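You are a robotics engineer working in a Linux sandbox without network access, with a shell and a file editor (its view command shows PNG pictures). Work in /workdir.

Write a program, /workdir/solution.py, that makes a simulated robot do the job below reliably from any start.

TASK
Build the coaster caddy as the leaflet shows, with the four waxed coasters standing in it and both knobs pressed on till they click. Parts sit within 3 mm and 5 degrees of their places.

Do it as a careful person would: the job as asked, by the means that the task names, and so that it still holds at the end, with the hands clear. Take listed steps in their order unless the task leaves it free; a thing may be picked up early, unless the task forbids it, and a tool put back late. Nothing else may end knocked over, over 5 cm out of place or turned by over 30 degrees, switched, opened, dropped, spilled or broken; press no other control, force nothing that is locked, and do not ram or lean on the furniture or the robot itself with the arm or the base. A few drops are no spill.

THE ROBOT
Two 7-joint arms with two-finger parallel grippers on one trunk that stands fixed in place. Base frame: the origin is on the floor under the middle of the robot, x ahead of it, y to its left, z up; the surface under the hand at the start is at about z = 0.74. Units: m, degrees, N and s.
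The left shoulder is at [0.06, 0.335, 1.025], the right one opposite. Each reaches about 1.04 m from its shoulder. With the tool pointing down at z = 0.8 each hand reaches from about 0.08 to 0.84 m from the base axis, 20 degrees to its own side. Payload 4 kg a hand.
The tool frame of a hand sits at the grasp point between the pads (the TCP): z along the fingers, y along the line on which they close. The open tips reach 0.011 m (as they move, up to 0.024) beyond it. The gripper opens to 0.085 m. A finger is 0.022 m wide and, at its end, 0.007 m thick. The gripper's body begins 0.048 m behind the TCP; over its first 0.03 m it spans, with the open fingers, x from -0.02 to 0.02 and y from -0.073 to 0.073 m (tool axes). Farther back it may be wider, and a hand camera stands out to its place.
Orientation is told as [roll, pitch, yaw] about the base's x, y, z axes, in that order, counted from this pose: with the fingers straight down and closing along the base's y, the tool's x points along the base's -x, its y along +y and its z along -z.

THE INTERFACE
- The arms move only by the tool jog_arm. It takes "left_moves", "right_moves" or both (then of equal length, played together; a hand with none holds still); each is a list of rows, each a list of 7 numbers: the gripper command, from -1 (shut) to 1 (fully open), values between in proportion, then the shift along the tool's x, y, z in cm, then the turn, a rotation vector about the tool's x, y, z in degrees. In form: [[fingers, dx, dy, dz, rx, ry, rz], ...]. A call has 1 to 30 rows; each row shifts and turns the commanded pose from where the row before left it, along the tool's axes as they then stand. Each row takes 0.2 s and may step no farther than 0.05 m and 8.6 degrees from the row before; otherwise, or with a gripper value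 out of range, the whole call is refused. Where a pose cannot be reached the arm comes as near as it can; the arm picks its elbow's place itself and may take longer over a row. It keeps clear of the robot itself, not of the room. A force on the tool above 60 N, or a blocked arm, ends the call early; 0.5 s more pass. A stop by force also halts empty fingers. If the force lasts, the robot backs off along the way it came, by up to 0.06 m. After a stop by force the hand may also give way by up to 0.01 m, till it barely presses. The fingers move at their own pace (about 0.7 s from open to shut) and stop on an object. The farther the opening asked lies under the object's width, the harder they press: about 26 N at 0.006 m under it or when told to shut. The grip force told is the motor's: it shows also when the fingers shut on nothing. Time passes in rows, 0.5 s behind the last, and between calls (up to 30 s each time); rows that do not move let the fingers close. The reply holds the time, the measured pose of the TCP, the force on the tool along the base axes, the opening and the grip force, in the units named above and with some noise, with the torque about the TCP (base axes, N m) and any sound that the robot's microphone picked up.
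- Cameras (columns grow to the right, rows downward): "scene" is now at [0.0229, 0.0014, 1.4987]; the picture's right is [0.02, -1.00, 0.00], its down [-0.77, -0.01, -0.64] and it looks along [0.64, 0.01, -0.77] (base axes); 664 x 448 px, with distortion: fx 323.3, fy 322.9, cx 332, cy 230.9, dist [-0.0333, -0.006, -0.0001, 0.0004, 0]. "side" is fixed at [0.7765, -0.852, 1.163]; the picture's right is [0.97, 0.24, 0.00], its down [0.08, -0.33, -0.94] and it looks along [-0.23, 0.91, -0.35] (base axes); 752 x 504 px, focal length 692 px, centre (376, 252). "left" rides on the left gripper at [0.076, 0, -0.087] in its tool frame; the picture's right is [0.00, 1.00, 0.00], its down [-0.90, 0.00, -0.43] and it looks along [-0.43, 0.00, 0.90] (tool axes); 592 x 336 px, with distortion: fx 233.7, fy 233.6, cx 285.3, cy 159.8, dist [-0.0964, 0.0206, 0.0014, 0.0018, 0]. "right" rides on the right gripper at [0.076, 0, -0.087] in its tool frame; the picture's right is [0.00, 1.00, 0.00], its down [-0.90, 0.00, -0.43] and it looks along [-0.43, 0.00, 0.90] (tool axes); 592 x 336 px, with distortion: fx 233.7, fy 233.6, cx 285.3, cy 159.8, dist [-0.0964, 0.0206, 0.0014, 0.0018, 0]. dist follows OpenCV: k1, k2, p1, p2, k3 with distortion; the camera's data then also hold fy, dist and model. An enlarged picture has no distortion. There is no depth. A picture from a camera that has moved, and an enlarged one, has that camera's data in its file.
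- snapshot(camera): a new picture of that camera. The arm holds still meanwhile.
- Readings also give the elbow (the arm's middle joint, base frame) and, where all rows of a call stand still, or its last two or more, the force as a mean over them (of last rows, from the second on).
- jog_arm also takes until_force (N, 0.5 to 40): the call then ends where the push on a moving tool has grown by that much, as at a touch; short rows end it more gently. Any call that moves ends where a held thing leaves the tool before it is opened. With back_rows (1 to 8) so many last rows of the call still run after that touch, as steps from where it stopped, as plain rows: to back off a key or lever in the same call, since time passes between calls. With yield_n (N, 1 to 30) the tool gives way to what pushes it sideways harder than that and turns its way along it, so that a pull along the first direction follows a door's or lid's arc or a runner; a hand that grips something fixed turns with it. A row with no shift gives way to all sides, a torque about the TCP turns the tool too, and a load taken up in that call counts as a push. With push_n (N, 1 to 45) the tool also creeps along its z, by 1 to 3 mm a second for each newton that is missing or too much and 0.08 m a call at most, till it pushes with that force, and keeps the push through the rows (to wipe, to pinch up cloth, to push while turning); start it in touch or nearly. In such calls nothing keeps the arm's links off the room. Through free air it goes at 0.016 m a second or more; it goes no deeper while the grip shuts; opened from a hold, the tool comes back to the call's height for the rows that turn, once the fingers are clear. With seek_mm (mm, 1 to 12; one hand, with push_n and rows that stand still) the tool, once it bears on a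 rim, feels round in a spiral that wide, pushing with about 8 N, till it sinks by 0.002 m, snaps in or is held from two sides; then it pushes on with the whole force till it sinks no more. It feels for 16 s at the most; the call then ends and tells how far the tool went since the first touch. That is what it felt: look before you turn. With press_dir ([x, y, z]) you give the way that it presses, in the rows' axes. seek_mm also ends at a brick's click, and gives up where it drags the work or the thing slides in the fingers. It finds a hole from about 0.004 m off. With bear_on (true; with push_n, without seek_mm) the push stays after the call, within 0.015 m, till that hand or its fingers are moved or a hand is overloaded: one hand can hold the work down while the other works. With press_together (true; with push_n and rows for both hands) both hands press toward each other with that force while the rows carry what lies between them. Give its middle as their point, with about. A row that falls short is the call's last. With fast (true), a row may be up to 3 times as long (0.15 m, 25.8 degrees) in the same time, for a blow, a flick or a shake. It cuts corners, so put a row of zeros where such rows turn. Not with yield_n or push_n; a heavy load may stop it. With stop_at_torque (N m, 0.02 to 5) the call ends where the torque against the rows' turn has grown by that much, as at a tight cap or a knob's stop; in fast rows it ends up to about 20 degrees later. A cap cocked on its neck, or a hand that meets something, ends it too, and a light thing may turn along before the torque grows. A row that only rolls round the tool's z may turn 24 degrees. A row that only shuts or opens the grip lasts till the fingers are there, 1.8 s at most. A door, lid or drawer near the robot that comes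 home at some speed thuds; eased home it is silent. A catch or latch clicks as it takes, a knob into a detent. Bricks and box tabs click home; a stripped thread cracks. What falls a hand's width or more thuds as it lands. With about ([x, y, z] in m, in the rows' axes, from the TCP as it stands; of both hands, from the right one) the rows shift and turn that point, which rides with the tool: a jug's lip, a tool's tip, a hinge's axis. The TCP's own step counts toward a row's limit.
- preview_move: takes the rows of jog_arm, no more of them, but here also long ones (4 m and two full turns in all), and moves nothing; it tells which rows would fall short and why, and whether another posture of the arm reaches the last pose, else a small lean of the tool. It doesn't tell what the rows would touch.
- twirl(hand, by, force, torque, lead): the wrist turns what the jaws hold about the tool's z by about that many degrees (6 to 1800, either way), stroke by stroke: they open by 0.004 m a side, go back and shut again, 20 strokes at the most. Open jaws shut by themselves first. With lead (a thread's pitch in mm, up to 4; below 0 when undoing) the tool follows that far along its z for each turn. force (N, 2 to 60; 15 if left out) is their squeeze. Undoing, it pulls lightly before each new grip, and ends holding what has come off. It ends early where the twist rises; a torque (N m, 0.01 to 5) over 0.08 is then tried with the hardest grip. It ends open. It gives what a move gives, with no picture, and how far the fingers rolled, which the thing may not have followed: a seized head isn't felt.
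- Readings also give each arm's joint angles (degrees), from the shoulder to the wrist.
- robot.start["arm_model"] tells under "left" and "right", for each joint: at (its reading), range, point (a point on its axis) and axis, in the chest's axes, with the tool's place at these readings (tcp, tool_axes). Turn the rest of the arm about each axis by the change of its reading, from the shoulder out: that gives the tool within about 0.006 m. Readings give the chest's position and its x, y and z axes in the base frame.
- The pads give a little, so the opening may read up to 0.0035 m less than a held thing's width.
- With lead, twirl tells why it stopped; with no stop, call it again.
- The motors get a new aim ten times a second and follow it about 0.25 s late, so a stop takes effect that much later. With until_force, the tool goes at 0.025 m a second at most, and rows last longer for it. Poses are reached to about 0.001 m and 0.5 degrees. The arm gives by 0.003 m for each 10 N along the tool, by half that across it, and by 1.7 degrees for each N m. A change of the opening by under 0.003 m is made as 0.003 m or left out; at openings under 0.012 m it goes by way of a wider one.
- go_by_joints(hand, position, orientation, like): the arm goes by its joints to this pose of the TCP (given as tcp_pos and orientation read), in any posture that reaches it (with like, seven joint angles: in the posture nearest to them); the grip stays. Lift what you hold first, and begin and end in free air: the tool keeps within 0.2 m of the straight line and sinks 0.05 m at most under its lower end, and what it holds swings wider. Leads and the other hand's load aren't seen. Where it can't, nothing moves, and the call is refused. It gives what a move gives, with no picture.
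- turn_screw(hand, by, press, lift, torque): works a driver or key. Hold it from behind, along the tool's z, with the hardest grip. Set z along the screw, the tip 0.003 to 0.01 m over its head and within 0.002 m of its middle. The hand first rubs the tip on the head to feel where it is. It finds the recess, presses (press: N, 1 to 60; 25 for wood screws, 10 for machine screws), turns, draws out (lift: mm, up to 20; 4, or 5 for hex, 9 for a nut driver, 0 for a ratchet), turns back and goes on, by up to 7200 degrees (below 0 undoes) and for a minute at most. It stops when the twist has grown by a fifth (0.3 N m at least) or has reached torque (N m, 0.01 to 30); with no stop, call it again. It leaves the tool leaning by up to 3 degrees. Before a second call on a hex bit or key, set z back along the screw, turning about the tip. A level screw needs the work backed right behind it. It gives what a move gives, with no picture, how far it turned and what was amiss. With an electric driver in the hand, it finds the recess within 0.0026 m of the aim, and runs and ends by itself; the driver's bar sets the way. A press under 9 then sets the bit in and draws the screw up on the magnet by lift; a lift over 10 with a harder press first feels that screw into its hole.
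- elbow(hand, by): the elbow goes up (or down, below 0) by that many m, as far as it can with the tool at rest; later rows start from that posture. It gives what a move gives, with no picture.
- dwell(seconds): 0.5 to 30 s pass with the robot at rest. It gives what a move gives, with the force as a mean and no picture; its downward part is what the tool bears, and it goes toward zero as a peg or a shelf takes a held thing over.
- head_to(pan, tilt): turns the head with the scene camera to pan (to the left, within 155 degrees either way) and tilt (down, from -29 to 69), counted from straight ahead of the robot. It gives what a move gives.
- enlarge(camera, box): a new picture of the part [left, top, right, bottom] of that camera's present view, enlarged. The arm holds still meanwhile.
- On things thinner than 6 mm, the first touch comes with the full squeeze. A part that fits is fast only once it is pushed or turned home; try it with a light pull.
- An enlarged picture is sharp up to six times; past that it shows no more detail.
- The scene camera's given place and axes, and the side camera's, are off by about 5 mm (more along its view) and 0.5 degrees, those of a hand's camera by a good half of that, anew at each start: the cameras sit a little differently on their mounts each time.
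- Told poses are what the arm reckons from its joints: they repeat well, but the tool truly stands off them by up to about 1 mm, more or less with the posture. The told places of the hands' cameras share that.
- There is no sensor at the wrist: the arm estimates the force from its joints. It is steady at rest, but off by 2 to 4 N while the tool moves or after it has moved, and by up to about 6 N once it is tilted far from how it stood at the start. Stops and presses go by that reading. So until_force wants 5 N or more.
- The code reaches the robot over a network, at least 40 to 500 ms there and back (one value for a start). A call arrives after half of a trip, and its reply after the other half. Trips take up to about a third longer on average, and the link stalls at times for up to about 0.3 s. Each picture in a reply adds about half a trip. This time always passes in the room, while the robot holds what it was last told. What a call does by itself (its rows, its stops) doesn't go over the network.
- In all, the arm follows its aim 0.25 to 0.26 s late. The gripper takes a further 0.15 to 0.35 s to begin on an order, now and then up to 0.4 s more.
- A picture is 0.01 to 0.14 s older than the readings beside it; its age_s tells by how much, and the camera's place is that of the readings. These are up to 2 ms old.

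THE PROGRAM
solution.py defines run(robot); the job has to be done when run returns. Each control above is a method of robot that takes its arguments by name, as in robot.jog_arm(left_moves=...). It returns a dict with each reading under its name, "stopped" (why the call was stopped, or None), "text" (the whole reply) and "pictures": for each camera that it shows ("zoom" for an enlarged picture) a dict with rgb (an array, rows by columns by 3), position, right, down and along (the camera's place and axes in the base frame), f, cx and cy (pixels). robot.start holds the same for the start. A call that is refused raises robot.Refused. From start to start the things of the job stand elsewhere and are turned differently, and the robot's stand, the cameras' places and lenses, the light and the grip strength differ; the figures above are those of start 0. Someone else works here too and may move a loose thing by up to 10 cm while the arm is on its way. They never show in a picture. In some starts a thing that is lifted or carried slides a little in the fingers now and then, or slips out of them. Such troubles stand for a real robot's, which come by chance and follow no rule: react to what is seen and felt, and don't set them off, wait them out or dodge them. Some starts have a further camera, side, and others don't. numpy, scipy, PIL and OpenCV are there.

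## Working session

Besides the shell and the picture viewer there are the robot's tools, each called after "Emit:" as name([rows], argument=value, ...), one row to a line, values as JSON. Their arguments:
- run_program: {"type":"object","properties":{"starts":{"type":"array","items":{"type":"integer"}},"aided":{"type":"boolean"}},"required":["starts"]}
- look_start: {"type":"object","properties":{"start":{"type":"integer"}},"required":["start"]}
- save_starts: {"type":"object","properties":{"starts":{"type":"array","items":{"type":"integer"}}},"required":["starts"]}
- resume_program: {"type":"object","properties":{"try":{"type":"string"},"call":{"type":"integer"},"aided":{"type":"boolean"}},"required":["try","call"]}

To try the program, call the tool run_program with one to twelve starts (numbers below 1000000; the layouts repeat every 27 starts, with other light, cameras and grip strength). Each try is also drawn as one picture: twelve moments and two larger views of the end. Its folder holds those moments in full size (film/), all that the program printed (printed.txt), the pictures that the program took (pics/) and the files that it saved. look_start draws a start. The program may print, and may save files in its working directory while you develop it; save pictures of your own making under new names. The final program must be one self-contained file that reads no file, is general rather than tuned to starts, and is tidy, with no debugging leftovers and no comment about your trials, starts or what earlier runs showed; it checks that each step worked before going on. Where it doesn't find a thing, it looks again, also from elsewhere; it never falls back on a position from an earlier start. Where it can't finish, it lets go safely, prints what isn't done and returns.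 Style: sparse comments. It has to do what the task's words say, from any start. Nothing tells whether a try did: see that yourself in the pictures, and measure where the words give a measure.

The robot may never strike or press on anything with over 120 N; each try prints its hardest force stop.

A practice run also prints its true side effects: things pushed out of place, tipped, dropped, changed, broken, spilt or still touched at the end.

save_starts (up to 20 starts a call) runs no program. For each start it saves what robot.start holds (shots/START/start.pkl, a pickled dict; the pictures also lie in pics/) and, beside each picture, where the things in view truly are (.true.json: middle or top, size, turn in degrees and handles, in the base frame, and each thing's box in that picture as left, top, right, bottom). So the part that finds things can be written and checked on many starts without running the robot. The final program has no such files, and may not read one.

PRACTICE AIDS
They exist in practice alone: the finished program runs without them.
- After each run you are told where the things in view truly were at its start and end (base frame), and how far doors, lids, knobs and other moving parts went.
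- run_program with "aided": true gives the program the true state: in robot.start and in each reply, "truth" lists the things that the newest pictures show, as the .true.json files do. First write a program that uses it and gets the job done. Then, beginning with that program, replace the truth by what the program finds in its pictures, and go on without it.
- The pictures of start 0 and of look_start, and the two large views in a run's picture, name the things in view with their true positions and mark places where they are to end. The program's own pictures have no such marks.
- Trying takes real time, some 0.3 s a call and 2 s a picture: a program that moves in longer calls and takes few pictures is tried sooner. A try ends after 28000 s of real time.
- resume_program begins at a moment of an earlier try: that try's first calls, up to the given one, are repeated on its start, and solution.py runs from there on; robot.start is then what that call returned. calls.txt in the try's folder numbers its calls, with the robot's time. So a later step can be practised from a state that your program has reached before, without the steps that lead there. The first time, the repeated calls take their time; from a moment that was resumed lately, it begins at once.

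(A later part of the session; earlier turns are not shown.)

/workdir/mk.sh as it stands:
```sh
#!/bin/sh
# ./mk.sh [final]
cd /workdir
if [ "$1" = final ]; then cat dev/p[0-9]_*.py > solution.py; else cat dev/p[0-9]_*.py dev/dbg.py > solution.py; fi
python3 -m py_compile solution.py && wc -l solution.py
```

```bash
cd /workdir && sed -n 1,300p dev/p5_job.py
```

```text
# ---------------------------------------------------------------- the job

class Odds:
    """Where an opening may lie (mm), judged by the touches that have missed it."""
    GRID = np.moveaxis(np.indices((71, 71)), 0, -1) * 0.2 - 7

    def __init__(self, about, play):
        self.about, self.play = about, np.array(play)
        self.chance = sum(share / size ** 2 * np.exp(-0.5 * (norm(self.GRID) / size) ** 2) for share, size in ((0.85, 0.9), (0.15, 2.4)))

    def missed(self, at):
        self.chance *= 1 - 0.9 * np.prod(ramp(abs(self.GRID + self.about - at) - self.play, 0.3, -0.3), -1)

    def best(self):
        hit = ndimage.gaussian_filter(ndimage.uniform_filter(self.chance, (self.play * 10).astype(int) | 1, mode="constant"), 2)
        return self.about + self.GRID[np.unravel_index((hit * (1 - 1e-3 * norm(self.GRID))).argmax(), hit.shape)]


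@dataclass
class Plan:
    arm: Arm
    part: Part
    grip: Grip
    cost: float
    seat: np.ndarray = None  # the part on the base; None if it is only to be set down elsewhere
    tilt: float = 0.0
    lead: float = 1.0  # the part's leading end
    G: np.ndarray = None  # the part in the tool frame, while it is held
    watch: Watch = None
    slid: bool = False

    def take(self):
        return self.part.T @ self.grip.rock @ self.grip.T

    def held(self):
        return self.arm.T @ self.G

    def squared(self):
        """The held part in the tool frame, as flat jaws leave it."""
        G = turning(self.G[:3, :3] @ self.grip.T[:3, 1], (0, 1, 0)) @ self.G
        G[:3, 3] = self.G[:3, 3] * (1, 0, 1)
        return G

    def load(self):
        """The part in the tool frame; if it has slid, in all the ways that it may hang."""
        shape = self.part.kind.shape.moved(inverse(self.grip.T) if self.G is None else self.G)
        if not self.slid:
            return shape
        pad, down = pose((0, 0, 0.014)), -UP @ self.arm.T[:3, :3]
        x, _, z = shape.middle() - pad[:3, 3]
        swing = 2 * wrap(np.degrees(np.arctan2(down[0], down[2]) - np.arctan2(x, z)))
        return total(shape.moved(pose(0.008 * down) @ pad @ pose(pitch=a) @ inverse(pad)) for a in np.linspace(0, swing, 5))

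    def way_in(self, height):
        """The part's pose in the frame of its seat, at this height."""
        heights, *values = np.transpose(self.part.kind.way_in)
        shift, slope = (self.lead * np.interp(height / MM, heights, v) for v in values)
        return pose((shift * MM, 0, height + self.part.kind.rest), 0, slope, self.tilt)


class Job:
    def __init__(self, robot):
        self.robot = robot
        self.failures = (Trouble, robot.Refused)
        self.arms = [Arm(robot, side) for side in ("left", "right")]
        self.bench = Bench()
        self.holding = None  # the plan of the part in a hand
        self.spot = None  # where the part in work was last known
        self.tried = []  # the arms and grips used since a part was last fitted
        self.offsets = {}  # how far across its groove the last coaster went in, for each arm and grip

    # -------- moving

    def route(self, arm, B, margin=0.03):
        """A path for the open hand that rises no higher than it must and ends straight over B."""
        obstacles, hand = self.bench.obstacles(), hand_shape(OPEN)
        way = [arm.aim] + arm.sweep(arm.aim, B)
        need = []
        for T in way:
            while clearance(hand.moved(T), obstacles, margin) < margin:
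                T = raised(T, 0.015)
            need.append(T[2, 3])
        need = np.minimum(np.maximum.accumulate(need), np.maximum.accumulate(need[::-1])[::-1])
        way = [raised(T, z - T[2, 3]) for T, z in zip(way, ndimage.maximum_filter1d(need, 3))]
        return line(arm.aim, way[0], 0.02), paced(way, margin + 0.005)

    def make_way(self, arm):
        for other in self.arms:
            if other is not arm:
                self.park(other)
        self.untangle(arm)

    def untangle(self, arm):
        """Brings an arm that has wound up back to its usual posture, high over the bench."""
        if arm.tangled():
            arm.follow([shifted(arm.aim, 0.04 * unit(UP + unit(arm.shoulder - arm.aim[:3, 3])))])
            for path in self.route(arm, arm.home):
                arm.follow(path)
            if arm.T[2, 3] < 1.06:
                raise Trouble(f"the {arm.side} arm is stuck")
            arm.go_home()

    def way_to(self, arm, B, onward=()):
        """A route to over B that the arm can follow, as well as these poses after it; or None."""
        for margin in (0.03, 0.012):
            rise, across = self.route(arm, B, margin)
            if arm.can_follow(rise + across + list(onward)):
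                return rise, across
        return None

    def can_travel(self, arm, B, onward=()):
        self.make_way(arm)
        return self.way_to(arm, B, onward) is not None

    def travel(self, arm, B, command=1.0):
        rise, across = self.way_to(arm, B) or self.route(arm, B)
        self.move(arm, rise)
        arm.command = command
        self.move(arm, across)

    def move(self, arm, path, **options):
        stopped = arm.follow(path, **options)
        self.check_hold()
        if stopped:
            raise Trouble(f"the {arm.side} hand was stopped: {stopped}")

    def park(self, arm):
        if gap(arm.T, arm.rest)[0] < 0.03:
            return
        if self.bench.row is None:
            up = raised(arm.aim, max(0.0, 1.08 - arm.T[2, 3]))
            self.move(arm, line(arm.aim, up, 0.03) + arm.sweep(up, arm.rest))
        else:
            self.untangle(arm)
            self.travel(arm, arm.rest)

    def check_hold(self):
        plan = self.holding
        if plan:
            self.spot = apply(plan.held(), plan.part.kind.shape.middle())
            if plan.arm.width < plan.grip.width - 0.005:
                self.holding = None
                raise Trouble(f"the {plan.part.kind.name} slipped out")

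    # -------- looking

    def overview(self, pan=-8, tilt=56):
        for arm in self.arms:
            self.park(arm)
        self.robot.head_to(pan=pan, tilt=tilt)
        whole = Picture(self.robot.snapshot(camera="scene")["pictures"]["scene"])
        corners = whole.project(np.array([(0.18, 0.38, TABLE), (0.18, -0.6, TABLE), (0.8, 0.45, 1.03), (0.95, -0.5, 1.0)]))
        box = np.clip([corners.min(0), corners.max(0)], 0, whole.size).astype(int).ravel().tolist()
        return Picture(self.robot.enlarge(camera="scene", box=box)["pictures"]["zoom"])

    def survey(self):
        for arm in self.arms:
            arm.calibrate(Picture(self.robot.start["pictures"][arm.side], arm.T @ CAMERA))
        for pan, tilt in ((-8, 56), (5, 50), (-20, 62)):
            picture = self.overview(pan, tilt)
            if self.bench.lay_out(picture):
                self.bench.find_loose(picture, True)
                return
        raise Trouble("the kit wasn't found")

    def look_round(self, spot):
        """Pictures of a spot from four sides."""
        arm = self.arms[int(spot[1] < 0.03)]
        things, obstacles = self.bench.things(), self.bench.obstacles()
        near = spot + 0.02 * (np.indices((3, 3, 2)).reshape(3, -1).T - (1, 1, 0))
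        near = near[things.distance(near) > 0]
        views = []
        for yaw, lean in product(range(0, 360, 30), (0, 15, 30)):
            for back in np.arange(0.11, 0.33, 0.03):
                T = tool(spot, yaw, lean) @ pose((0, 0, -back))
                if clearance(hand_shape(OPEN).moved(T), obstacles) >= 0.03:
                    eye = apply(T, CAMERA[:3, 3])
                    hidden = np.any([solid.hides(near, eye) for solid in things.solids], 0).sum() / 18
                    views.append((2 * arm.strain(T) ** 2 + 3 * back + 2 * hidden - lean / 100, T, unit(eye - spot)))
                    break
        pictures, sides = [], []
        while views and len(pictures) < 4:
            alike = [max([np.exp(-(norm(side - other) / 0.6) ** 2) for other in sides], default=0) for _, _, side in views]
            _, T, side = views.pop(np.argmin([view[0] + 2 * a for view, a in zip(views, alike)]))
            if self.can_travel(arm, T):
                self.travel(arm, T)
                pictures.append(arm.look())
                sides.append(side)
        return pictures

    def look_near(self, kind, spot):
        self.bench.unsure = column(spot, 0.12, spot[2] + kind.shape.reach())
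        pictures = self.look_round(np.r_[spot[:2], min(spot[2], TABLE + 0.05)])
        if not all([self.bench.check_base(picture) for picture in pictures]):
            self.look_for_base()
        return len(pictures) > 1 and self.bench.find_stray(pictures, kind, spot)

    def look_for(self, kind):
        """Looks for a missing part: where it was last, then all over the bench, then at the caddy."""
        if self.spot is None or not self.look_near(kind, self.spot):
            picture, before = self.overview(), self.bench.missing(kind)
            self.bench.find_loose(picture, True)
            if self.bench.missing(kind) == before:
                spots = self.bench.unexplained(picture, kind) + [self.bench.base[:3, 3] + 0.03 * UP]
                if not any(self.look_near(kind, spot) for spot in spots):
                    raise Trouble(f"the {kind.name} wasn't found")
        self.spot = None

    def look_for_base(self):
        if not self.bench.find_base(self.overview()):
            raise Trouble("the base wasn't found")
        self.bench.rough.add("base")

    def sight(self, plan):
        """Checks the held part and measures it against the caddy, in one picture."""
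        arm, part = plan.arm, plan.part
        picture = arm.look()
        self.check_hold()
        if part.slides < 3 and plan.watch.slid(picture, part.kind.slide):
            plan.slid, part.slides = True, part.slides + 1
            raise Trouble(f"the {part.kind.name} slid in the fingers")
        held = Guess(part.kind.shape.moved(plan.G), arm.T, spread(0, 0.4, 0, 0.3, 0, 0.3))
        plan.G = inverse(arm.T) @ fit([picture], held, self.bench.things(), 0.002).T @ plan.G
        if not self.bench.check_base(picture, part.kind.shape.moved(plan.held())):
            raise Trouble("the caddy isn't where it was")

    # -------- planning

    def seat_choices(self, kind):
        seats = self.bench.free_seats(kind)
        done = [part.T for part in self.bench.fitted if part.kind is kind]
        if kind is COASTER:  # along the row, all facing one way
            seats = [min(seats, key=lambda S: min(gap(S, T)[0] for T in done))] if done else [seats[0], seats[-1]]
        far = max(seats, key=lambda S: gap(self.bench.base @ S, self.bench.fixed["stand"])[0])
        for S, turn, tilt in product(seats, kind.turns, kind.tilts):
            seat = S @ pose(yaw=turn)
            if not (kind is COASTER and done and gap(seat, done[0])[1] > 90):
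                yield seat, tilt, 1.0 * (kind is END and S is not far) + abs(tilt) / 20

    def goal(self, plan):
        """The tool's pose with the part in its seat."""
        return self.bench.base @ plan.seat @ pose(roll=plan.tilt) @ plan.grip.T

    def takes(self, part, grips):
        for arm, grip in product(self.arms, grips):
            plan = Plan(arm, part, grip, grip.cost)
            T = plan.take()
            if arm.lifting_strain(T) <= 1.1 and T[2, 2] < -0.35:
                plan.cost += 0.7 * self.tried.count((arm, grip))
                plan.cost += arm.lifting_strain(T) ** 2 + gap(arm.T, T)[0] / 2 + abs(arm.winding(T) - 180 + arm.joints[6]) / 900
                yield plan

    def roomy(self, plans):
        """The cheapest of these plans that leave the hand room, with the cost of their tightness."""
        rooms, best = {}, []
        for plan in sorted(plans, key=lambda plan: plan.cost):
            if len(best) >= 6 and plan.cost > sorted(p.cost for p in best)[5]:
                break
            if plan.grip not in rooms:
                rooms[plan.grip] = self.bench.room(plan.take(), plan.grip.width + 0.016, plan.part)
            if rooms[plan.grip] > 0.0005:
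                room = 0.012 if plan.seat is None else self.bench.room(self.goal(plan), plan.grip.width + 0.004, plan.part)
                plan.cost += 3 * (1 - rooms[plan.grip] / 0.012) ** 2 + 3 * (1 - room / 0.012) ** 2
                best += [plan] if room > -0.004 else []
        return sorted(best, key=lambda plan: plan.cost)

    def plans(self, part):
        """The ways to fit this part."""
        found = []
        for start, (seat, tilt, cost) in product(self.takes(part, part.kind.grips), self.seat_choices(part.kind)):
            plan, arm = replace(start, seat=seat, tilt=tilt, lead=np.sign(start.grip.T[0, 3] + 1e-6)), start.arm
            put = self.goal(plan)
            strain = arm.lifting_strain(put)
            plan.cost += cost + strain ** 2 + abs(arm.winding(put) - arm.winding(plan.take())) / 600
            found += [plan] if strain <= 1.1 else []
        return self.roomy(found)

    def carry_way(self, plan, A, B):
        return plan.arm.lowest_way(A, B, hand_shape(plan.grip.width), plan.load(), self.bench.relief(plan.part), plan.G is not None)

    def seat_plan(self, parts):
        routed = []
        for plan in sorted((plan for part in parts for plan in self.plans(part)), key=lambda plan: plan.cost)[:12]:
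            if len(routed) >= 3 and plan.cost + 0.3 > min(other.cost for other, _ in routed):
                break
            on, _, toll = self.carry_way(plan, plan.take(), raised(self.goal(plan), plan.part.kind.hover + plan.part.kind.rest))
            plan.cost += 2 * max(map(plan.arm.strain, on)) ** 2 + toll / 3
            routed.append((plan, on))
        for plan, on in sorted(routed, key=lambda pair: pair[0].cost):
            if self.can_travel(plan.arm, drawn_back(plan.take(), 0.06), [plan.take()] + on + [self.goal(plan)]):
                return plan
        return None

    def free_spots(self, plan, A, G):
        """Places where the part could stand upright and be taken again, the handiest first."""
        arm, kind, bench = plan.arm, plan.part.kind, self.bench
        places = [bench.row @ pose((u * MM, v * MM, -kind.shape.points()[:, 2].min()), yaw)
                  for u, v, yaw in product(range(-450, 130, 30), (-165, -130, -95), range(0, 360, 30))]
```

```bash
cd /workdir && sed -n 300,600p dev/p5_job.py
```

```text
                  for u, v, yaw in product(range(-450, 130, 30), (-165, -130, -95), range(0, 360, 30))]
        tools = [P @ inverse(G) for P in places]
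        costs = [2 * arm.lifting_strain(T) ** 2 + gap(A, T)[0] * 2 + abs(arm.winding(T) - arm.winding(A)) / 300 for T in tools]
        things, found = bench.things(plan.part) + bench.keep_off, 0
        for i in np.argsort(costs):
            placed = plan.load().moved(tools[i])
            if found == 3 or costs[i] > 3.5:
                return
            if (bench.off_bench(placed.points()).max() < -0.02 and clearance(placed, things) > 0.025
                    and bench.room(tools[i], plan.grip.width + 0.012, plan.part) > 0.008 and self.plans(Part(kind, places[i]))):
                found += 1
                yield places[i]

    def shift_plan(self, parts):
        """A way to set one of these parts down where it can be taken for fitting."""
        plans = [plan for part in parts for plan in self.roomy(self.takes(part, part.kind.grips + part.kind.spare_grips))]
        for plan in sorted(plans, key=lambda plan: plan.cost)[:8]:
            for P in self.free_spots(plan, plan.take(), inverse(plan.grip.T)):
                on = self.carry_way(plan, plan.take(), P @ plan.grip.T)[0]
                if self.can_travel(plan.arm, drawn_back(plan.take(), 0.06), [plan.take()] + on + [P @ plan.grip.T]):
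                    return plan
        return None

    def choose(self, kind):
        parts = self.bench.loose_ones(kind)
        strays, laid_out = [part for part in parts if part.stray], [part for part in parts if not part.stray]
        if kind.wood == "pale":  # from the open end of their holder
            laid_out = sorted(laid_out, key=lambda part: gap(part.T, self.bench.base)[0])[:1]
        plan = self.seat_plan(strays) or self.shift_plan(strays) or self.seat_plan(laid_out) or self.shift_plan(laid_out)
        if not plan:
            raise Trouble(f"the {kind.name} can't be reached")
        return plan

    # -------- the steps

    def approach(self, kind):
        """Brings a hand over a part of this kind and looks at it; None if things aren't as planned."""
        plan = self.choose(kind)
        before, self.spot = plan.part.T, plan.part.middle()
        self.tried.append((plan.arm, plan.grip))
        self.travel(plan.arm, drawn_back(plan.take(), 0.06))
        if not self.bench.update(plan.arm.look(), plan.part):
            self.look_for_base()
        elif (plan.part in self.bench.loose and gap(before, plan.part.T)[0] < 0.03
              and self.bench.room(plan.take(), plan.grip.width + 0.016, plan.part) > 0.0):
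            return plan
        return None

    def take(self, plan):
        arm, part, T = plan.arm, plan.part, plan.take()
        self.bench.loose.remove(part)
        arm.command = 2 * (plan.grip.width + 0.016) / OPEN - 1
        over = drawn_back(T, min(0.15, arm.T[2, 3] - T[2, 3]))
        self.move(arm, line(arm.aim, over, 0.01) + [over] * 3)
        self.move(arm, line(over, T, 0.005), until_force=10)
        arm.grip(0.0)
        if not -0.004 < arm.width - plan.grip.width < 0.002:
            raise Trouble(f"the fingers didn't close on the {part.kind.name}")
        plan.G = inverse(arm.T) @ part.T @ plan.grip.rock
        plan.G, self.holding = plan.squared(), plan
        plan.watch = Watch(arm.look(), plan.load().moved(arm.T), self.bench.things())

    def seating(self, plan, height, offset=(0, 0)):
        """The tool pose that holds the part at this height over its seat."""
        goal = self.bench.base @ plan.seat @ shifted(plan.way_in(height), np.r_[offset, 0] * MM)
        T = goal @ inverse(plan.squared())
        return shifted(T, goal[:3, 3] - (T @ plan.G)[:3, 3])

    def standing(self, plan):
        """The held part's offset from its way in (mm) and its height over its seat."""
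        at = apply(inverse(self.bench.base @ plan.seat), plan.held()[:3, 3]) - plan.part.kind.rest * UP
        return (at - plan.way_in(at[2])[:3, 3])[:2] / MM, at[2]

    def carry(self, plan):
        """Brings the held part over its seat, with a look before the narrow stretch."""
        arm = plan.arm
        for leg in range(6):
            hover = self.seating(plan, plan.part.kind.hover)
            distance, angle = gap(arm.T, hover)
            if leg and distance < 0.008 and angle < 8:
                return
            way, roomy, _ = self.carry_way(plan, arm.aim, hover)
            self.move(arm, way[:roomy])
            if leg or len(way) - roomy < 4:
                self.move(arm, paced([arm.aim] + way[roomy:] + [hover], 0.005), until_force=9)
            self.sight(plan)
        raise Trouble(f"the {plan.part.kind.name} didn't get over its place")

    def feel_in(self, plan):
        """Lowers the held part; where it catches, tries likely places round about. True once it is home."""
        arm, kind = plan.arm, plan.part.kind
        gates = np.array(list(kind.gates)) * MM
        wanted = np.array([0.0, self.offsets.get((arm, plan.grip), 0.0)])
        aimed, height, caught, gate, odds = wanted, kind.hover, np.inf, None, None
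        for _ in range(22):
            last = max([-0.006, *gates[gates + 0.004 < height] + 0.0025])
            steps = [height]
            while steps[-1] > last:
                near = any(-0.004 < steps[-1] - z < 0.005 for z in (*gates, 0.0, -0.004))
                steps.append(max(last, steps[-1] - (0.0012 if near else 0.004)))
            down = [self.seating(plan, z, aimed) for z in steps]
            lift = raised(arm.aim, max(0.0, down[0][2, 3] - arm.aim[2, 3]))
            stopped = arm.follow([lift] + line(lift, down[0], 0.002, 1) + down, until_force=7)
            self.check_hold()
            at, height = self.standing(plan)
            if height < -0.003 - kind.rest:  # it gives way in the fingers, or nothing is under it
                return False
            if height < (4 + kind.slide) * MM and (stopped or last < 0):
                if kind is COASTER:
                    self.offsets[arm, plan.grip] = at[1]
                return True
            if stopped or height > last + 0.002:
                nearest = min(kind.gates, key=lambda z: abs(z - height / MM))
                if nearest == gate and height < caught - 0.004:  # it gives way in the fingers
                    return False
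                if height < caught - 0.0025:
                    caught, gate, odds = height, nearest, Odds(wanted, kind.gates[nearest])
                if height < caught + 0.002:
                    odds.missed(at)
                wanted = odds.best()
                height += 0.0025
            aimed = wanted + np.clip(0.6 * (aimed - at), -1, 1)
        return False

    def insert(self, plan):
        for _ in range(3):
            self.carry(plan)
            if self.feel_in(plan):
                return
            offset, height = self.standing(plan)
            hover = plan.part.kind.hover
            self.move(plan.arm, [self.seating(plan, z, offset) for z in np.arange(min(height, hover - 0.004) + 0.004, hover + 0.002, 0.004)])
        raise Trouble(f"the {plan.part.kind.name} didn't go home")

    def press(self, arm):
        """Presses down harder and harder; True at a click."""
        for force in (12, 22, 30):
            if "snap" not in arm.reply["text"]:
                arm.follow(line(arm.aim, raised(arm.aim, -0.0004 * force), 0.001), until_force=force)
        return "snap" in arm.reply["text"]

    def reach_in(self, arm, T):
        """Brings the shut fingers down to T."""
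        if norm(T[:2, 3] - arm.aim[:2, 3]) > 0.02:
            self.travel(arm, T, -1.0)
        arm.grip(0.0)
        self.move(arm, line(arm.aim, raised(T, arm.aim[2, 3] - T[2, 3]), 0.008) + line(raised(T, arm.aim[2, 3] - T[2, 3]), raised(T, 0.025), 0.012))
        self.move(arm, line(arm.aim, T, 0.004), until_force=10)

    def press_from_above(self, plan):
        """Presses on a part's top with shut fingers; True if it is home."""
        arm, kind = plan.arm, plan.part.kind
        top = kind.shape.points()[:, 2].max() * UP
        touch = touching(self.goal(plan), apply(self.bench.base @ plan.seat, top), -UP)
        self.reach_in(arm, raised(touch, 0.008))
        arm.follow(line(arm.aim, raised(touch, -0.006), 0.0012), until_force=7)
        home = self.press(arm) if kind is KNOB else abs(arm.T[2, 3] - touch[2, 3]) < 0.0022
        self.move(arm, line(arm.aim, drawn_back(touch, 0.05), 0.008))
        return home

    def pushes(self, plan):
        """For each end of a rail, the tool's pose as it pushes the rail just past its seat; the handier end first."""
        found = []
        for end, lean in product((1, -1), (0, 12, 24, 36)):
            turned = pose(pitch=end * lean) @ tool((0, 0, 0), heading(plan.grip.T))
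            T = self.bench.base @ plan.seat @ touching(turned, (end * 0.082, 0, 0.014), np.array([-end, 0, 0]))
            room = self.bench.room(T, 0.0, plan.part)
            found.append((plan.arm.lifting_strain(T) ** 2 + 3 * (1 - room / 0.012) ** 2 + abs(lean - 12) / 60, end, T))
        best = sorted((min((f for f in found if f[1] == end), key=lambda f: f[0]) for end in (1, -1)), key=lambda f: f[0])
        return [(end, T) for cost, end, T in best if cost < 4 or cost == best[0][0]]

    def push_along(self, plan, pushes):
        """Pushes a rail that lies in its slots to and fro till it is home."""
        arm = plan.arm
        for end, T in (pushes * 3)[:3]:
            out = end * 0.011 * (self.bench.base @ plan.seat)[:3, 0]
            start = shifted(T, out + 0.011 * UP)
            self.reach_in(arm, start)
            arm.follow(line(arm.aim, T, 0.0012), until_force=9)
            self.move(arm, line(arm.aim, shifted(T, out), 0.004) + line(shifted(T, out), raised(start, 0.04), 0.01))
            if self.press_from_above(plan):
                return True
        return False

    def let_go(self, arm):
        self.holding = None
        arm.grip(arm.width + (0.005 if abs(arm.width - 0.015) < 0.002 else 0.012))
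        self.move(arm, line(arm.aim, drawn_back(arm.aim, 0.07), 0.008))

    def put_down(self, plan):
        """Stands the held part on a free spot of the bench; the bench squares it if it hangs askew."""
        arm, part = plan.arm, plan.part
        for P in self.free_spots(plan, arm.aim, plan.G):
            T = P @ inverse(plan.G)
            way = self.carry_way(plan, arm.aim, T)[0]
            if arm.can_follow(way + [T]):
                self.move(arm, way)
                arm.follow(line(arm.aim, raised(T, -0.012), 0.002), until_force=12 if plan.slid else 6)
                self.check_hold()
                part.T, part.rough, part.stray = P, False, True
                self.bench.loose.append(part)
                self.let_go(arm)
                return
        raise Trouble(f"there is no place to put the {part.kind.name} down")

    def sits_right(self, plan):
        """Whether the part shows in its seat; its cross edges tell the most about its height."""
        plan.arm.grip(0.05)
        picture, bench, shape = plan.arm.look(), self.bench, plan.part.kind.shape
        base_seen = bench.check_base(picture, shape.moved(bench.base @ plan.seat))
        whole = fit([picture], Guess(shape, bench.base @ plan.seat, spread(0.7, 0.7, 4, 2, 1, 0.5)), bench.things())
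        across = Shape(shape.solids, [shape.marks[abs(shape.marks["along"][:, 1]) > 0.7]])
        ends = fit([picture], Guess(across, whole.T, spread(1, 0, 0.7, 0, 0.5, 0)), bench.things(), 0.002)
        return base_seen and whole.change[2] < 0.0025 and min(whole.match, ends.match) > 0.53

    def fit_one(self, kind):
        plan = self.approach(kind)
        if not plan:
            return
        self.take(plan)
        if plan.seat is None:
            self.put_down(plan)
            return
        pushes = self.pushes(plan) if kind is RAIL else None
        plan.lead = pushes[0][0] if pushes else plan.lead
        self.insert(plan)
        clicked = kind is KNOB and self.press(plan.arm)
        self.let_go(plan.arm)
        plan.part.T = plan.seat
        if kind is RAIL:
            home = self.push_along(plan, pushes)
        else:
            home = (clicked if kind is KNOB else self.sits_right(plan)) or (kind is not COASTER and self.press_from_above(plan))
        if not home:
            raise Trouble(f"the {kind.name} doesn't sit right")
        self.bench.fitted.append(plan.part)
        self.spot, self.tried = None, []

    def free_hands(self):
        if self.holding:
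            self.put_down(self.holding)
        for arm in self.arms:
            if arm.command < 0 and arm.width > 0.004 and arm.command < 2 * arm.width / OPEN - 1.2:
                self.let_go(arm)

    def do_step(self, kind):
        trouble = Trouble(f"the {kind.name} couldn't be taken")
        for _ in range(len(kind.seats) + 9):
            try:
                self.free_hands()
                if self.bench.missing(kind) and (self.spot is not None or not self.bench.loose_ones(kind)):
                    self.look_for(kind)
                if self.bench.free_seats(kind):
                    self.fit_one(kind)
            except self.failures as failure:
                trouble = failure
            if not self.bench.free_seats(kind):
                return
        raise trouble

    def finish(self):
        for step in [self.free_hands] + [partial(self.park, arm) for arm in self.arms]:
            try:
                step()
            except self.failures as failure:
                print("The hands aren't clear:", failure)

    def build(self):
        self.survey()
        for kind in STEPS:
            self.do_step(kind)


def run(robot):
    job = Job(robot)
    try:
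        job.build()
    except job.failures as failure:
        print(f"Stopped: {failure}. Not fitted:",
              ", ".join(f"{len(job.bench.free_seats(kind))} x {kind.name}" for kind in STEPS if job.bench.free_seats(kind)))
    job.finish()
```

```bash
cd /workdir && cat dev/dbg.py dev/drop.py dev/resume.sh dev/x.sh
```

```text
# ---- development hooks (not part of the final program)
import pickle, time, traceback
_L = open("log.txt", "w")
_T0 = time.time()
np.set_printoptions(precision=2, suppress=True, linewidth=220)
def LOG(*a):
    print("%4.0f" % (time.time() - _T0), *a, file=_L, flush=True)
def _show(v): return np.r_[v[:3] * 1000, np.degrees(v[3:])]
def _p(T): return "(%.1f %.1f %.1f | %s)" % (*(T[:3, 3] * 1000), np.round(Rotation.from_matrix(T[:3, :3]).as_euler("xyz", degrees=True), 1))
_N = [0, 0]
_JOB = [None]
class _Spy:
    def __init__(s, robot):
        s._r = robot; s.start = robot.start; s.Refused = robot.Refused; s.truth = robot.start.get("truth")
    def __getattr__(s, name):
        f = getattr(s._r, name)
        def call(**k):
            _N[0] += 1
            try:
                r = f(**k)
            except s.Refused as e:
                LOG("  #%d" % _N[0], name, "REFUSED", e); raise
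            if name == "jog_arm":
                side = "left" if "left_moves" in k else "right"
                extra = {a: b for a, b in k.items() if not a.endswith("moves")}
                known = ("clock", "left_", "right_", "chest", "head", "left joints", "right joints")
                rest = [l for l in r["text"].split("\n") if l.strip() and not l.startswith(known) and not l.startswith("truth")]
                LOG("  #%d t%.0f" % (_N[0], r["clock"]), side[0], len(k[side + "_moves"]), extra or "", r[side + "_tcp_pos"], r[side + "_orientation"], "F", r[side + "_force"], "w", r[side + "_gripper_width"], "J", np.round(r[side + "_joint angles"]).astype(int), "STOP" if r["stopped"] else "", " ".join(rest).replace("the force on the tool changed by as much as was asked; the commanded pose now lies on the row's line, as far along as the tool got", "F")[:400])
            elif name == "preview_move":
                LOG("  #%d" % _N[0], "preview", r["text"][:160].replace("\n", " "))
            elif name in ("snapshot", "enlarge"):
                s.truth = r.get("truth")
                LOG("  #%d" % _N[0], name, k.get("camera"))
            return r
        return call
def _wrap(cls, name, after):
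    f = getattr(cls, name)
    def g(self, *a, **k):
        r = f(self, *a, **k); after(self, r, *a); return r
    setattr(cls, name, g)
def _state(tag, picture):
    job = _JOB[0]; b = job.bench
    st = dict(tag=tag, call=_N[0], data=picture.data, T=picture.T, hand=[(a.side, a.T, a.width) for a in job.arms], base=b.base, fixed=dict(b.fixed), rough=set(b.rough),
              loose=[(p.kind.name, p.T, p.rough) for p in b.loose], fitted=[(p.kind.name, p.T) for p in b.fitted],
              held=job.holding and (job.holding.arm.side, job.holding.part.kind.name, job.holding.G), row=b.row, spot=job.spot, truth=job.robot.truth)
    pickle.dump(st, open("p%03d.pkl" % _N[0], "wb"))
_wrap(Arm, "look", lambda s, r: _state(s.side, r))
_wrap(Job, "overview", lambda s, r, *a: _state("scene", r))
_wrap(Arm, "calibrate", lambda s, r, *a: LOG("calibrate", s.side, round(r, 2), _show(untwist(inverse(CAMERA) @ s.camera))))
_wrap(Job, "choose", lambda s, r, *a: LOG("PLAN", r.part.kind.name, r.arm.side, "cost %.2f" % r.cost, "part", _p(r.part.T), "grip", _p(r.grip.T @ DOWN), "rock %.0f" % gap(r.grip.rock, np.eye(4))[1], "seat", r.seat is not None and _p(r.seat), r.tilt))
_fit = fit
def fit(pictures, guess, *a, **k):
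    r = _fit(pictures, guess, *a, **k)
    import sys
    caller = sys._getframe(1).f_code.co_name
    if caller == "refit": caller = sys._getframe(2).f_code.co_name
    if caller not in ("detect", "<genexpr>", "follow_slide", "tried"):
        LOG("    fit", caller, "sup %.2f m %.2f n %d" % (r.support, r.match, r.seen), "chg", _show(r.change), _p(r.T))
    return r
def _truth(s, r, *a):
    for t in s.robot.truth or []:
        if "caddy" in t["name"] and "leaflet" not in t["name"] or "waxed" in t["name"]:
            b = s.bench.base
            if norm(np.array(t["centre"][:2]) - b[:2, 3]) < 0.09:
                LOG("      true", t["name"], np.round(apply(inverse(b), t["centre"]) * 1000, 1), "yaw", round(wrap(t["yaw"] - heading(b)), 1), "tilt", t["tilt"])
_wrap(Job, "sits_right", _truth)
def _held_truth(s, r, *a):
    arm, part, G = a[0].arm, a[0].part, a[0].G
    mid = {"end piece": 0.071, "rail": 0.011, "coaster": 0.0475, "handle bar": 0.006, "knob": 0.011}[part.kind.name]
    c = apply(arm.T @ G, (0, 0, mid))
    ts = [t for t in s.robot.truth or [] if part.kind.name in t["name"]]
    if ts:
        t = min(ts, key=lambda t: norm(t["centre"] - c))
        LOG("      HELD true-believed", np.round((t["centre"] - c) @ (arm.T @ G)[:3, :3] * 1000, 1), "tilt", t["tilt"])
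_wrap(Watch, "slid", lambda s, r, *a: LOG("    SLIDE" if r else "    held", "[ %d ] weight %.2f" % (not r, s.weight.sum())))
_wrap(Arm, "go_home", lambda s, r, *a: LOG("NOTE home", s.side, s.joints, s.reply["stopped"], _p(s.T)))
_sight = Job.sight
def _sight2(self, plan):
    try: _sight(self, plan)
    finally: _held_truth(self, None, plan)
Job.sight = _sight2
def _touched(s, r, plan):
    LOG("NOTE touch", r); s.robot.snapshot(camera=plan.arm.side) if s.robot.truth else 0; _truth(s, r)
_wrap(Job, "press_from_above", _touched)
_wrap(Job, "pushes", lambda s, r, *a: LOG("NOTE pushes", [(e, _p(T @ DOWN)) for e, T in r]))
_wrap(Job, "standing", lambda s, r, *a: LOG("      at", r[0], "h %.1f" % (r[1] * 1000)))
_KINDS = {k.name: k for k in STEPS}
def _dump(job):
    b = job.bench
    pickle.dump(dict(base=b.base, fixed=b.fixed, rough=b.rough, row=b.row, keep_off=[(q.planes, q.wire) for q in b.keep_off.solids],
                     loose=[(p.kind.name, p.T, p.rough, p.stray) for p in b.loose], fitted=[(p.kind.name, p.T) for p in b.fitted], spot=job.spot,
                     arms=[(a.camera, a.aim, a.command) for a in job.arms]), open("s%03d.pkl" % _N[0], "wb"))
    LOG("STATE at call", _N[0])
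def _restore(job, st):
    b = job.bench
    b.base, b.fixed, b.rough, b.keep_off = st["base"], st["fixed"], st["rough"], Shape([Solid(*q) for q in st["keep_off"]])
    b.row = st["row"]
    job.spot = st.get("spot"); b.loose = [Part(_KINDS[n], *r) for n, *r in st["loose"]]; b.fitted = [Part(_KINDS[n], T) for n, T in st["fitted"]]
    for a, v in zip(job.arms, st["arms"]): a.camera, a.aim, a.command = v
_fit_one = Job.fit_one
def _fit_one2(self, kind):
    _dump(self); return _fit_one(self, kind)
Job.fit_one = _fit_one2
def _located(s, r, pictures, kind, spot):
    b = s
    LOG("LOCATED", kind.name, r, "loose", [(_p(p.T), np.round(p.middle() * 1000, 1)) for p in b.loose if p.stray], "fitted", len(b.fitted))
    LOG("      truth", [(t["centre"], t.get("yaw"), t.get("tilt")) for t in _JOB[0].robot.truth or [] if kind.name in t["name"]])
_wrap(Bench, "find_stray", _located)
_loc = locate
def locate(*a):
    r = _loc(*a); LOG("  locate", r and "score %.2f match %.2f n %d %s" % (r.score, r.match, r.seen, _p(r.T))); return r
_step = Job.do_step
Job.do_step = lambda self, kind: self.bench.free_seats(kind) and _step(self, kind)
_init = Job.__init__
def _init2(self, robot):
    _JOB[0] = self; _init(self, robot)
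Job.__init__ = _init2
_tinit = Trouble.__init__
Trouble.__init__ = lambda s, *a: ("couldn't be taken" in a[0] or LOG("TROUBLE", *a), _tinit(s, *a))[1]
_run = run
def run(robot):
    spy = _Spy(robot)
    _run(spy)
    if _JOB[0].bench.free_seats(KNOB) and spy.truth:
        for cam in ("left", "right", "scene"):
            r = spy.snapshot(camera=cam)
            LOG("FINAL", cam, [(t["name"], t["centre"], t.get("yaw"), t.get("tilt")) for t in r["truth"] if "caddy" in t["name"] or "waxed" in t["name"]])
    LOG("end")

# forced drops
import zlib
_rng = np.random.default_rng(int(time.time() * 1000) % 1000003)
_DROPS = dict(order=None, takes=0, at=None, done=0)
_DROP_P = np.array(globals().get("_DROP_P", [1, 1, 1, 1, 1.6, 1.6, 1.6, 1.6, 0.7, 0.5, 0.5]), float)
_DROPS["order"] = set(_rng.choice(11, globals().get("_DROP_N", 1), False, _DROP_P / _DROP_P.sum()).tolist())
_take0 = Job.take
def _take1(self, plan):
    _take0(self, plan)
    n = len(self.bench.fitted)
    if n in _DROPS["order"] and plan.seat is not None:
        _DROPS["order"].discard(n); _DROPS["at"] = int(_rng.integers(7, 26))
Job.take = _take1
_move0 = Job.move
def _move1(self, arm, path, **options):
    if not self.holding or _DROPS["at"] is None or len(path) < 6:
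        return _move0(self, arm, path, **options)
    k = min(_DROPS["at"], len(path) - 2, 25); _DROPS["at"] = None
    plan = self.holding
    rows = rows_along(arm.aim, path[:k + 2], arm.command)
    for r in rows[k - 1:]: r[0] = 2 * (plan.grip.width + 0.004) / OPEN - 1
    arm.note(arm.robot.jog_arm(**{arm.side + "_moves": rows})); arm.aim = arm.T
    LOG("DROP", plan.part.kind.name, "row", k, "of", len(path), "held", _p(plan.held()))
    arm.width = 0.0; _DROPS["done"] += 1
    self.check_hold()
Job.move = _move1
#!/bin/sh
# resume.sh RUN CALL [extra file]: dev build that takes up the state saved at that call
cd /workdir; cat dev/p[0-9]_*.py dev/dbg.py > solution.py
python3 - $1 $2 >> solution.py <<'P'
import sys,base64
d=base64.b64encode(open('/workdir/runs/%s/s%03d.pkl'%(sys.argv[1],int(sys.argv[2])),'rb').read()).decode()
print('import base64\n_ST = pickle.loads(base64.b64decode("%s"))\n_N[0] = %d\nJob.survey = lambda self: _restore(self, _ST)'%(d,int(sys.argv[2])))
P
[ -n "$3" ] && cat $3 >> solution.py
python3 -m py_compile solution.py
#!/bin/sh
# x.sh FILE: the library plus an experiment
cd /workdir; cat dev/p[0-9]_*.py dev/dbg.py $1 > solution.py; python3 -m py_compile solution.py
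```

```bash
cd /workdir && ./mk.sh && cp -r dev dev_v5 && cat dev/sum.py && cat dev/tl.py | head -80
```

```text
2047 solution.py
# sum.py RUNPREFIX: one line per part
import sys,glob,re
for d in sorted(glob.glob('/workdir/runs/%s*'%sys.argv[1]),key=lambda d:int(d.split('start')[1])):
    out=[];cur=None
    for l in open(d+'/log.txt'):
        if ' PLAN ' in l:
            m=re.search(r'PLAN (.*) (left|right) cost',l); cur=[m.group(1)[0].upper()+m.group(2)[0],0,'']; out.append(cur)
        elif cur is None: 
            if 'TROUBLE' in l: out.append(['!'+l.split('TROUBLE')[1].strip(),0,''])
            continue
        elif '   at [' in l: cur[1]+=1
        elif 'SLIDE' in l: cur[2]+='~'
        elif 'TROUBLE' in l: cur[2]+=' !'+l.split('TROUBLE')[1].strip()+'! '
        elif 'heard' in l and 'snap' in l: cur[2]+='*'
        last=l
    print(d.split('/')[-1],' '.join('%s%s%s'%(a,b or '',c) for a,b,c in out),'|',last.strip()[:12])
exec(open('/workdir/dev/view.py').read().split("if __name__")[0])
import re
K={k.name:k for k in STEPS}
def bench_of(st):
    b=Bench(); b.base=st['base']; b.fixed=st['fixed']; b.rough=set(st['rough']); b.row=st['row']
    b.loose=[Part(K[n],T,r) for n,T,r in st['loose']]; b.fitted=[Part(K[n],T) for n,T in st['fitted']]
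    return b
ZC={'end piece':.831,'coaster':.793,'handle bar':.898}
def cases(pats):
  for pat in pats:
    for d in sorted(glob.glob('/workdir/runs/%s*'%pat)):
        if not os.path.exists(d+'/log.txt'): continue
        for l in open(d+'/log.txt'):
            if ' PLAN ' in l:
                kind=re.search(r'PLAN (.*) (left|right) cost',l).group(1)
                m=re.search(r'seat \((\S+) (\S+) (\S+) \| \[(.*)\]\)',l)
                seat=m and pose(np.array([float(x) for x in m.groups()[:3]])*MM,float(m.group(4).split()[-1]))
            elif 'snapshot' in l: n=int(re.search(r'#(\d+)',l).group(1))
            elif 'fit sits_right' in l and kind in ZC:
                run=d.split('/')[-1]; st,p=load(run,n); b=bench_of(st)
                c=apply(b.base@seat,SHAPES[kind].middle())
                ts=[t for t in st['truth'] or [] if kind in t['name'] and 'leaflet' not in t['name']]
                if not ts: continue
                t=min(ts,key=lambda t:norm(t['centre']-c))
                yield run,n,kind,seat,st,p,b,t['centre'][2]-ZC[kind]
def loc_cases(pats):
    for pat in pats:
        for d in sorted(glob.glob('/workdir/runs/%s*'%pat)):
            if not os.path.exists(d+'/log.txt'): continue
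            run=d.split('/')[-1]; snaps=[]; count=0
            for l in open(d+'/log.txt'):
                m=re.search(r'#(\d+) snapshot (left|right)',l)
                if m and os.path.exists(d+'/p%03d.pkl'%int(m.group(1))): snaps.append(int(m.group(1)))
                elif 'STATE' in l or 'TROUBLE' in l or 'enlarge' in l: snaps=[]
                m=re.search(r'(LOCATED|COLLECT) (end piece|rail|coaster|handle bar|knob)',l)
                if m:
                    if len(snaps)>1 and count<2: yield run,m.group(2),snaps[-4:]
                    snaps=[]; count+=1
def load_case(run,kind,views):
    ld=[load(run,n) for n in views]; st=ld[-1][0]; b=bench_of(st); pics=[p for _,p in ld]
    for p in pics: b.check_base(p)
    spot=np.mean([apply(T,(0,0,0.15)) for s,_ in ld for side,T,w in s['hand'] if side==s['tag']],0) if st['spot'] is None else st['spot']
    known=[p.middle() for p in b.loose]+[apply(b.base,p.middle()) for p in b.fitted]
    ts={tuple(t['centre']):t for s,_ in ld for t in s['truth'] or [] if kind in t['name'] and 'leaflet' not in t['name']}
    ts=[t for c,t in ts.items() if min(norm(np.array(known)-c))>0.008]
    t=min(ts,key=lambda t:norm(t['centre']-spot)) if ts else None
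    return b,pics,spot,t
```

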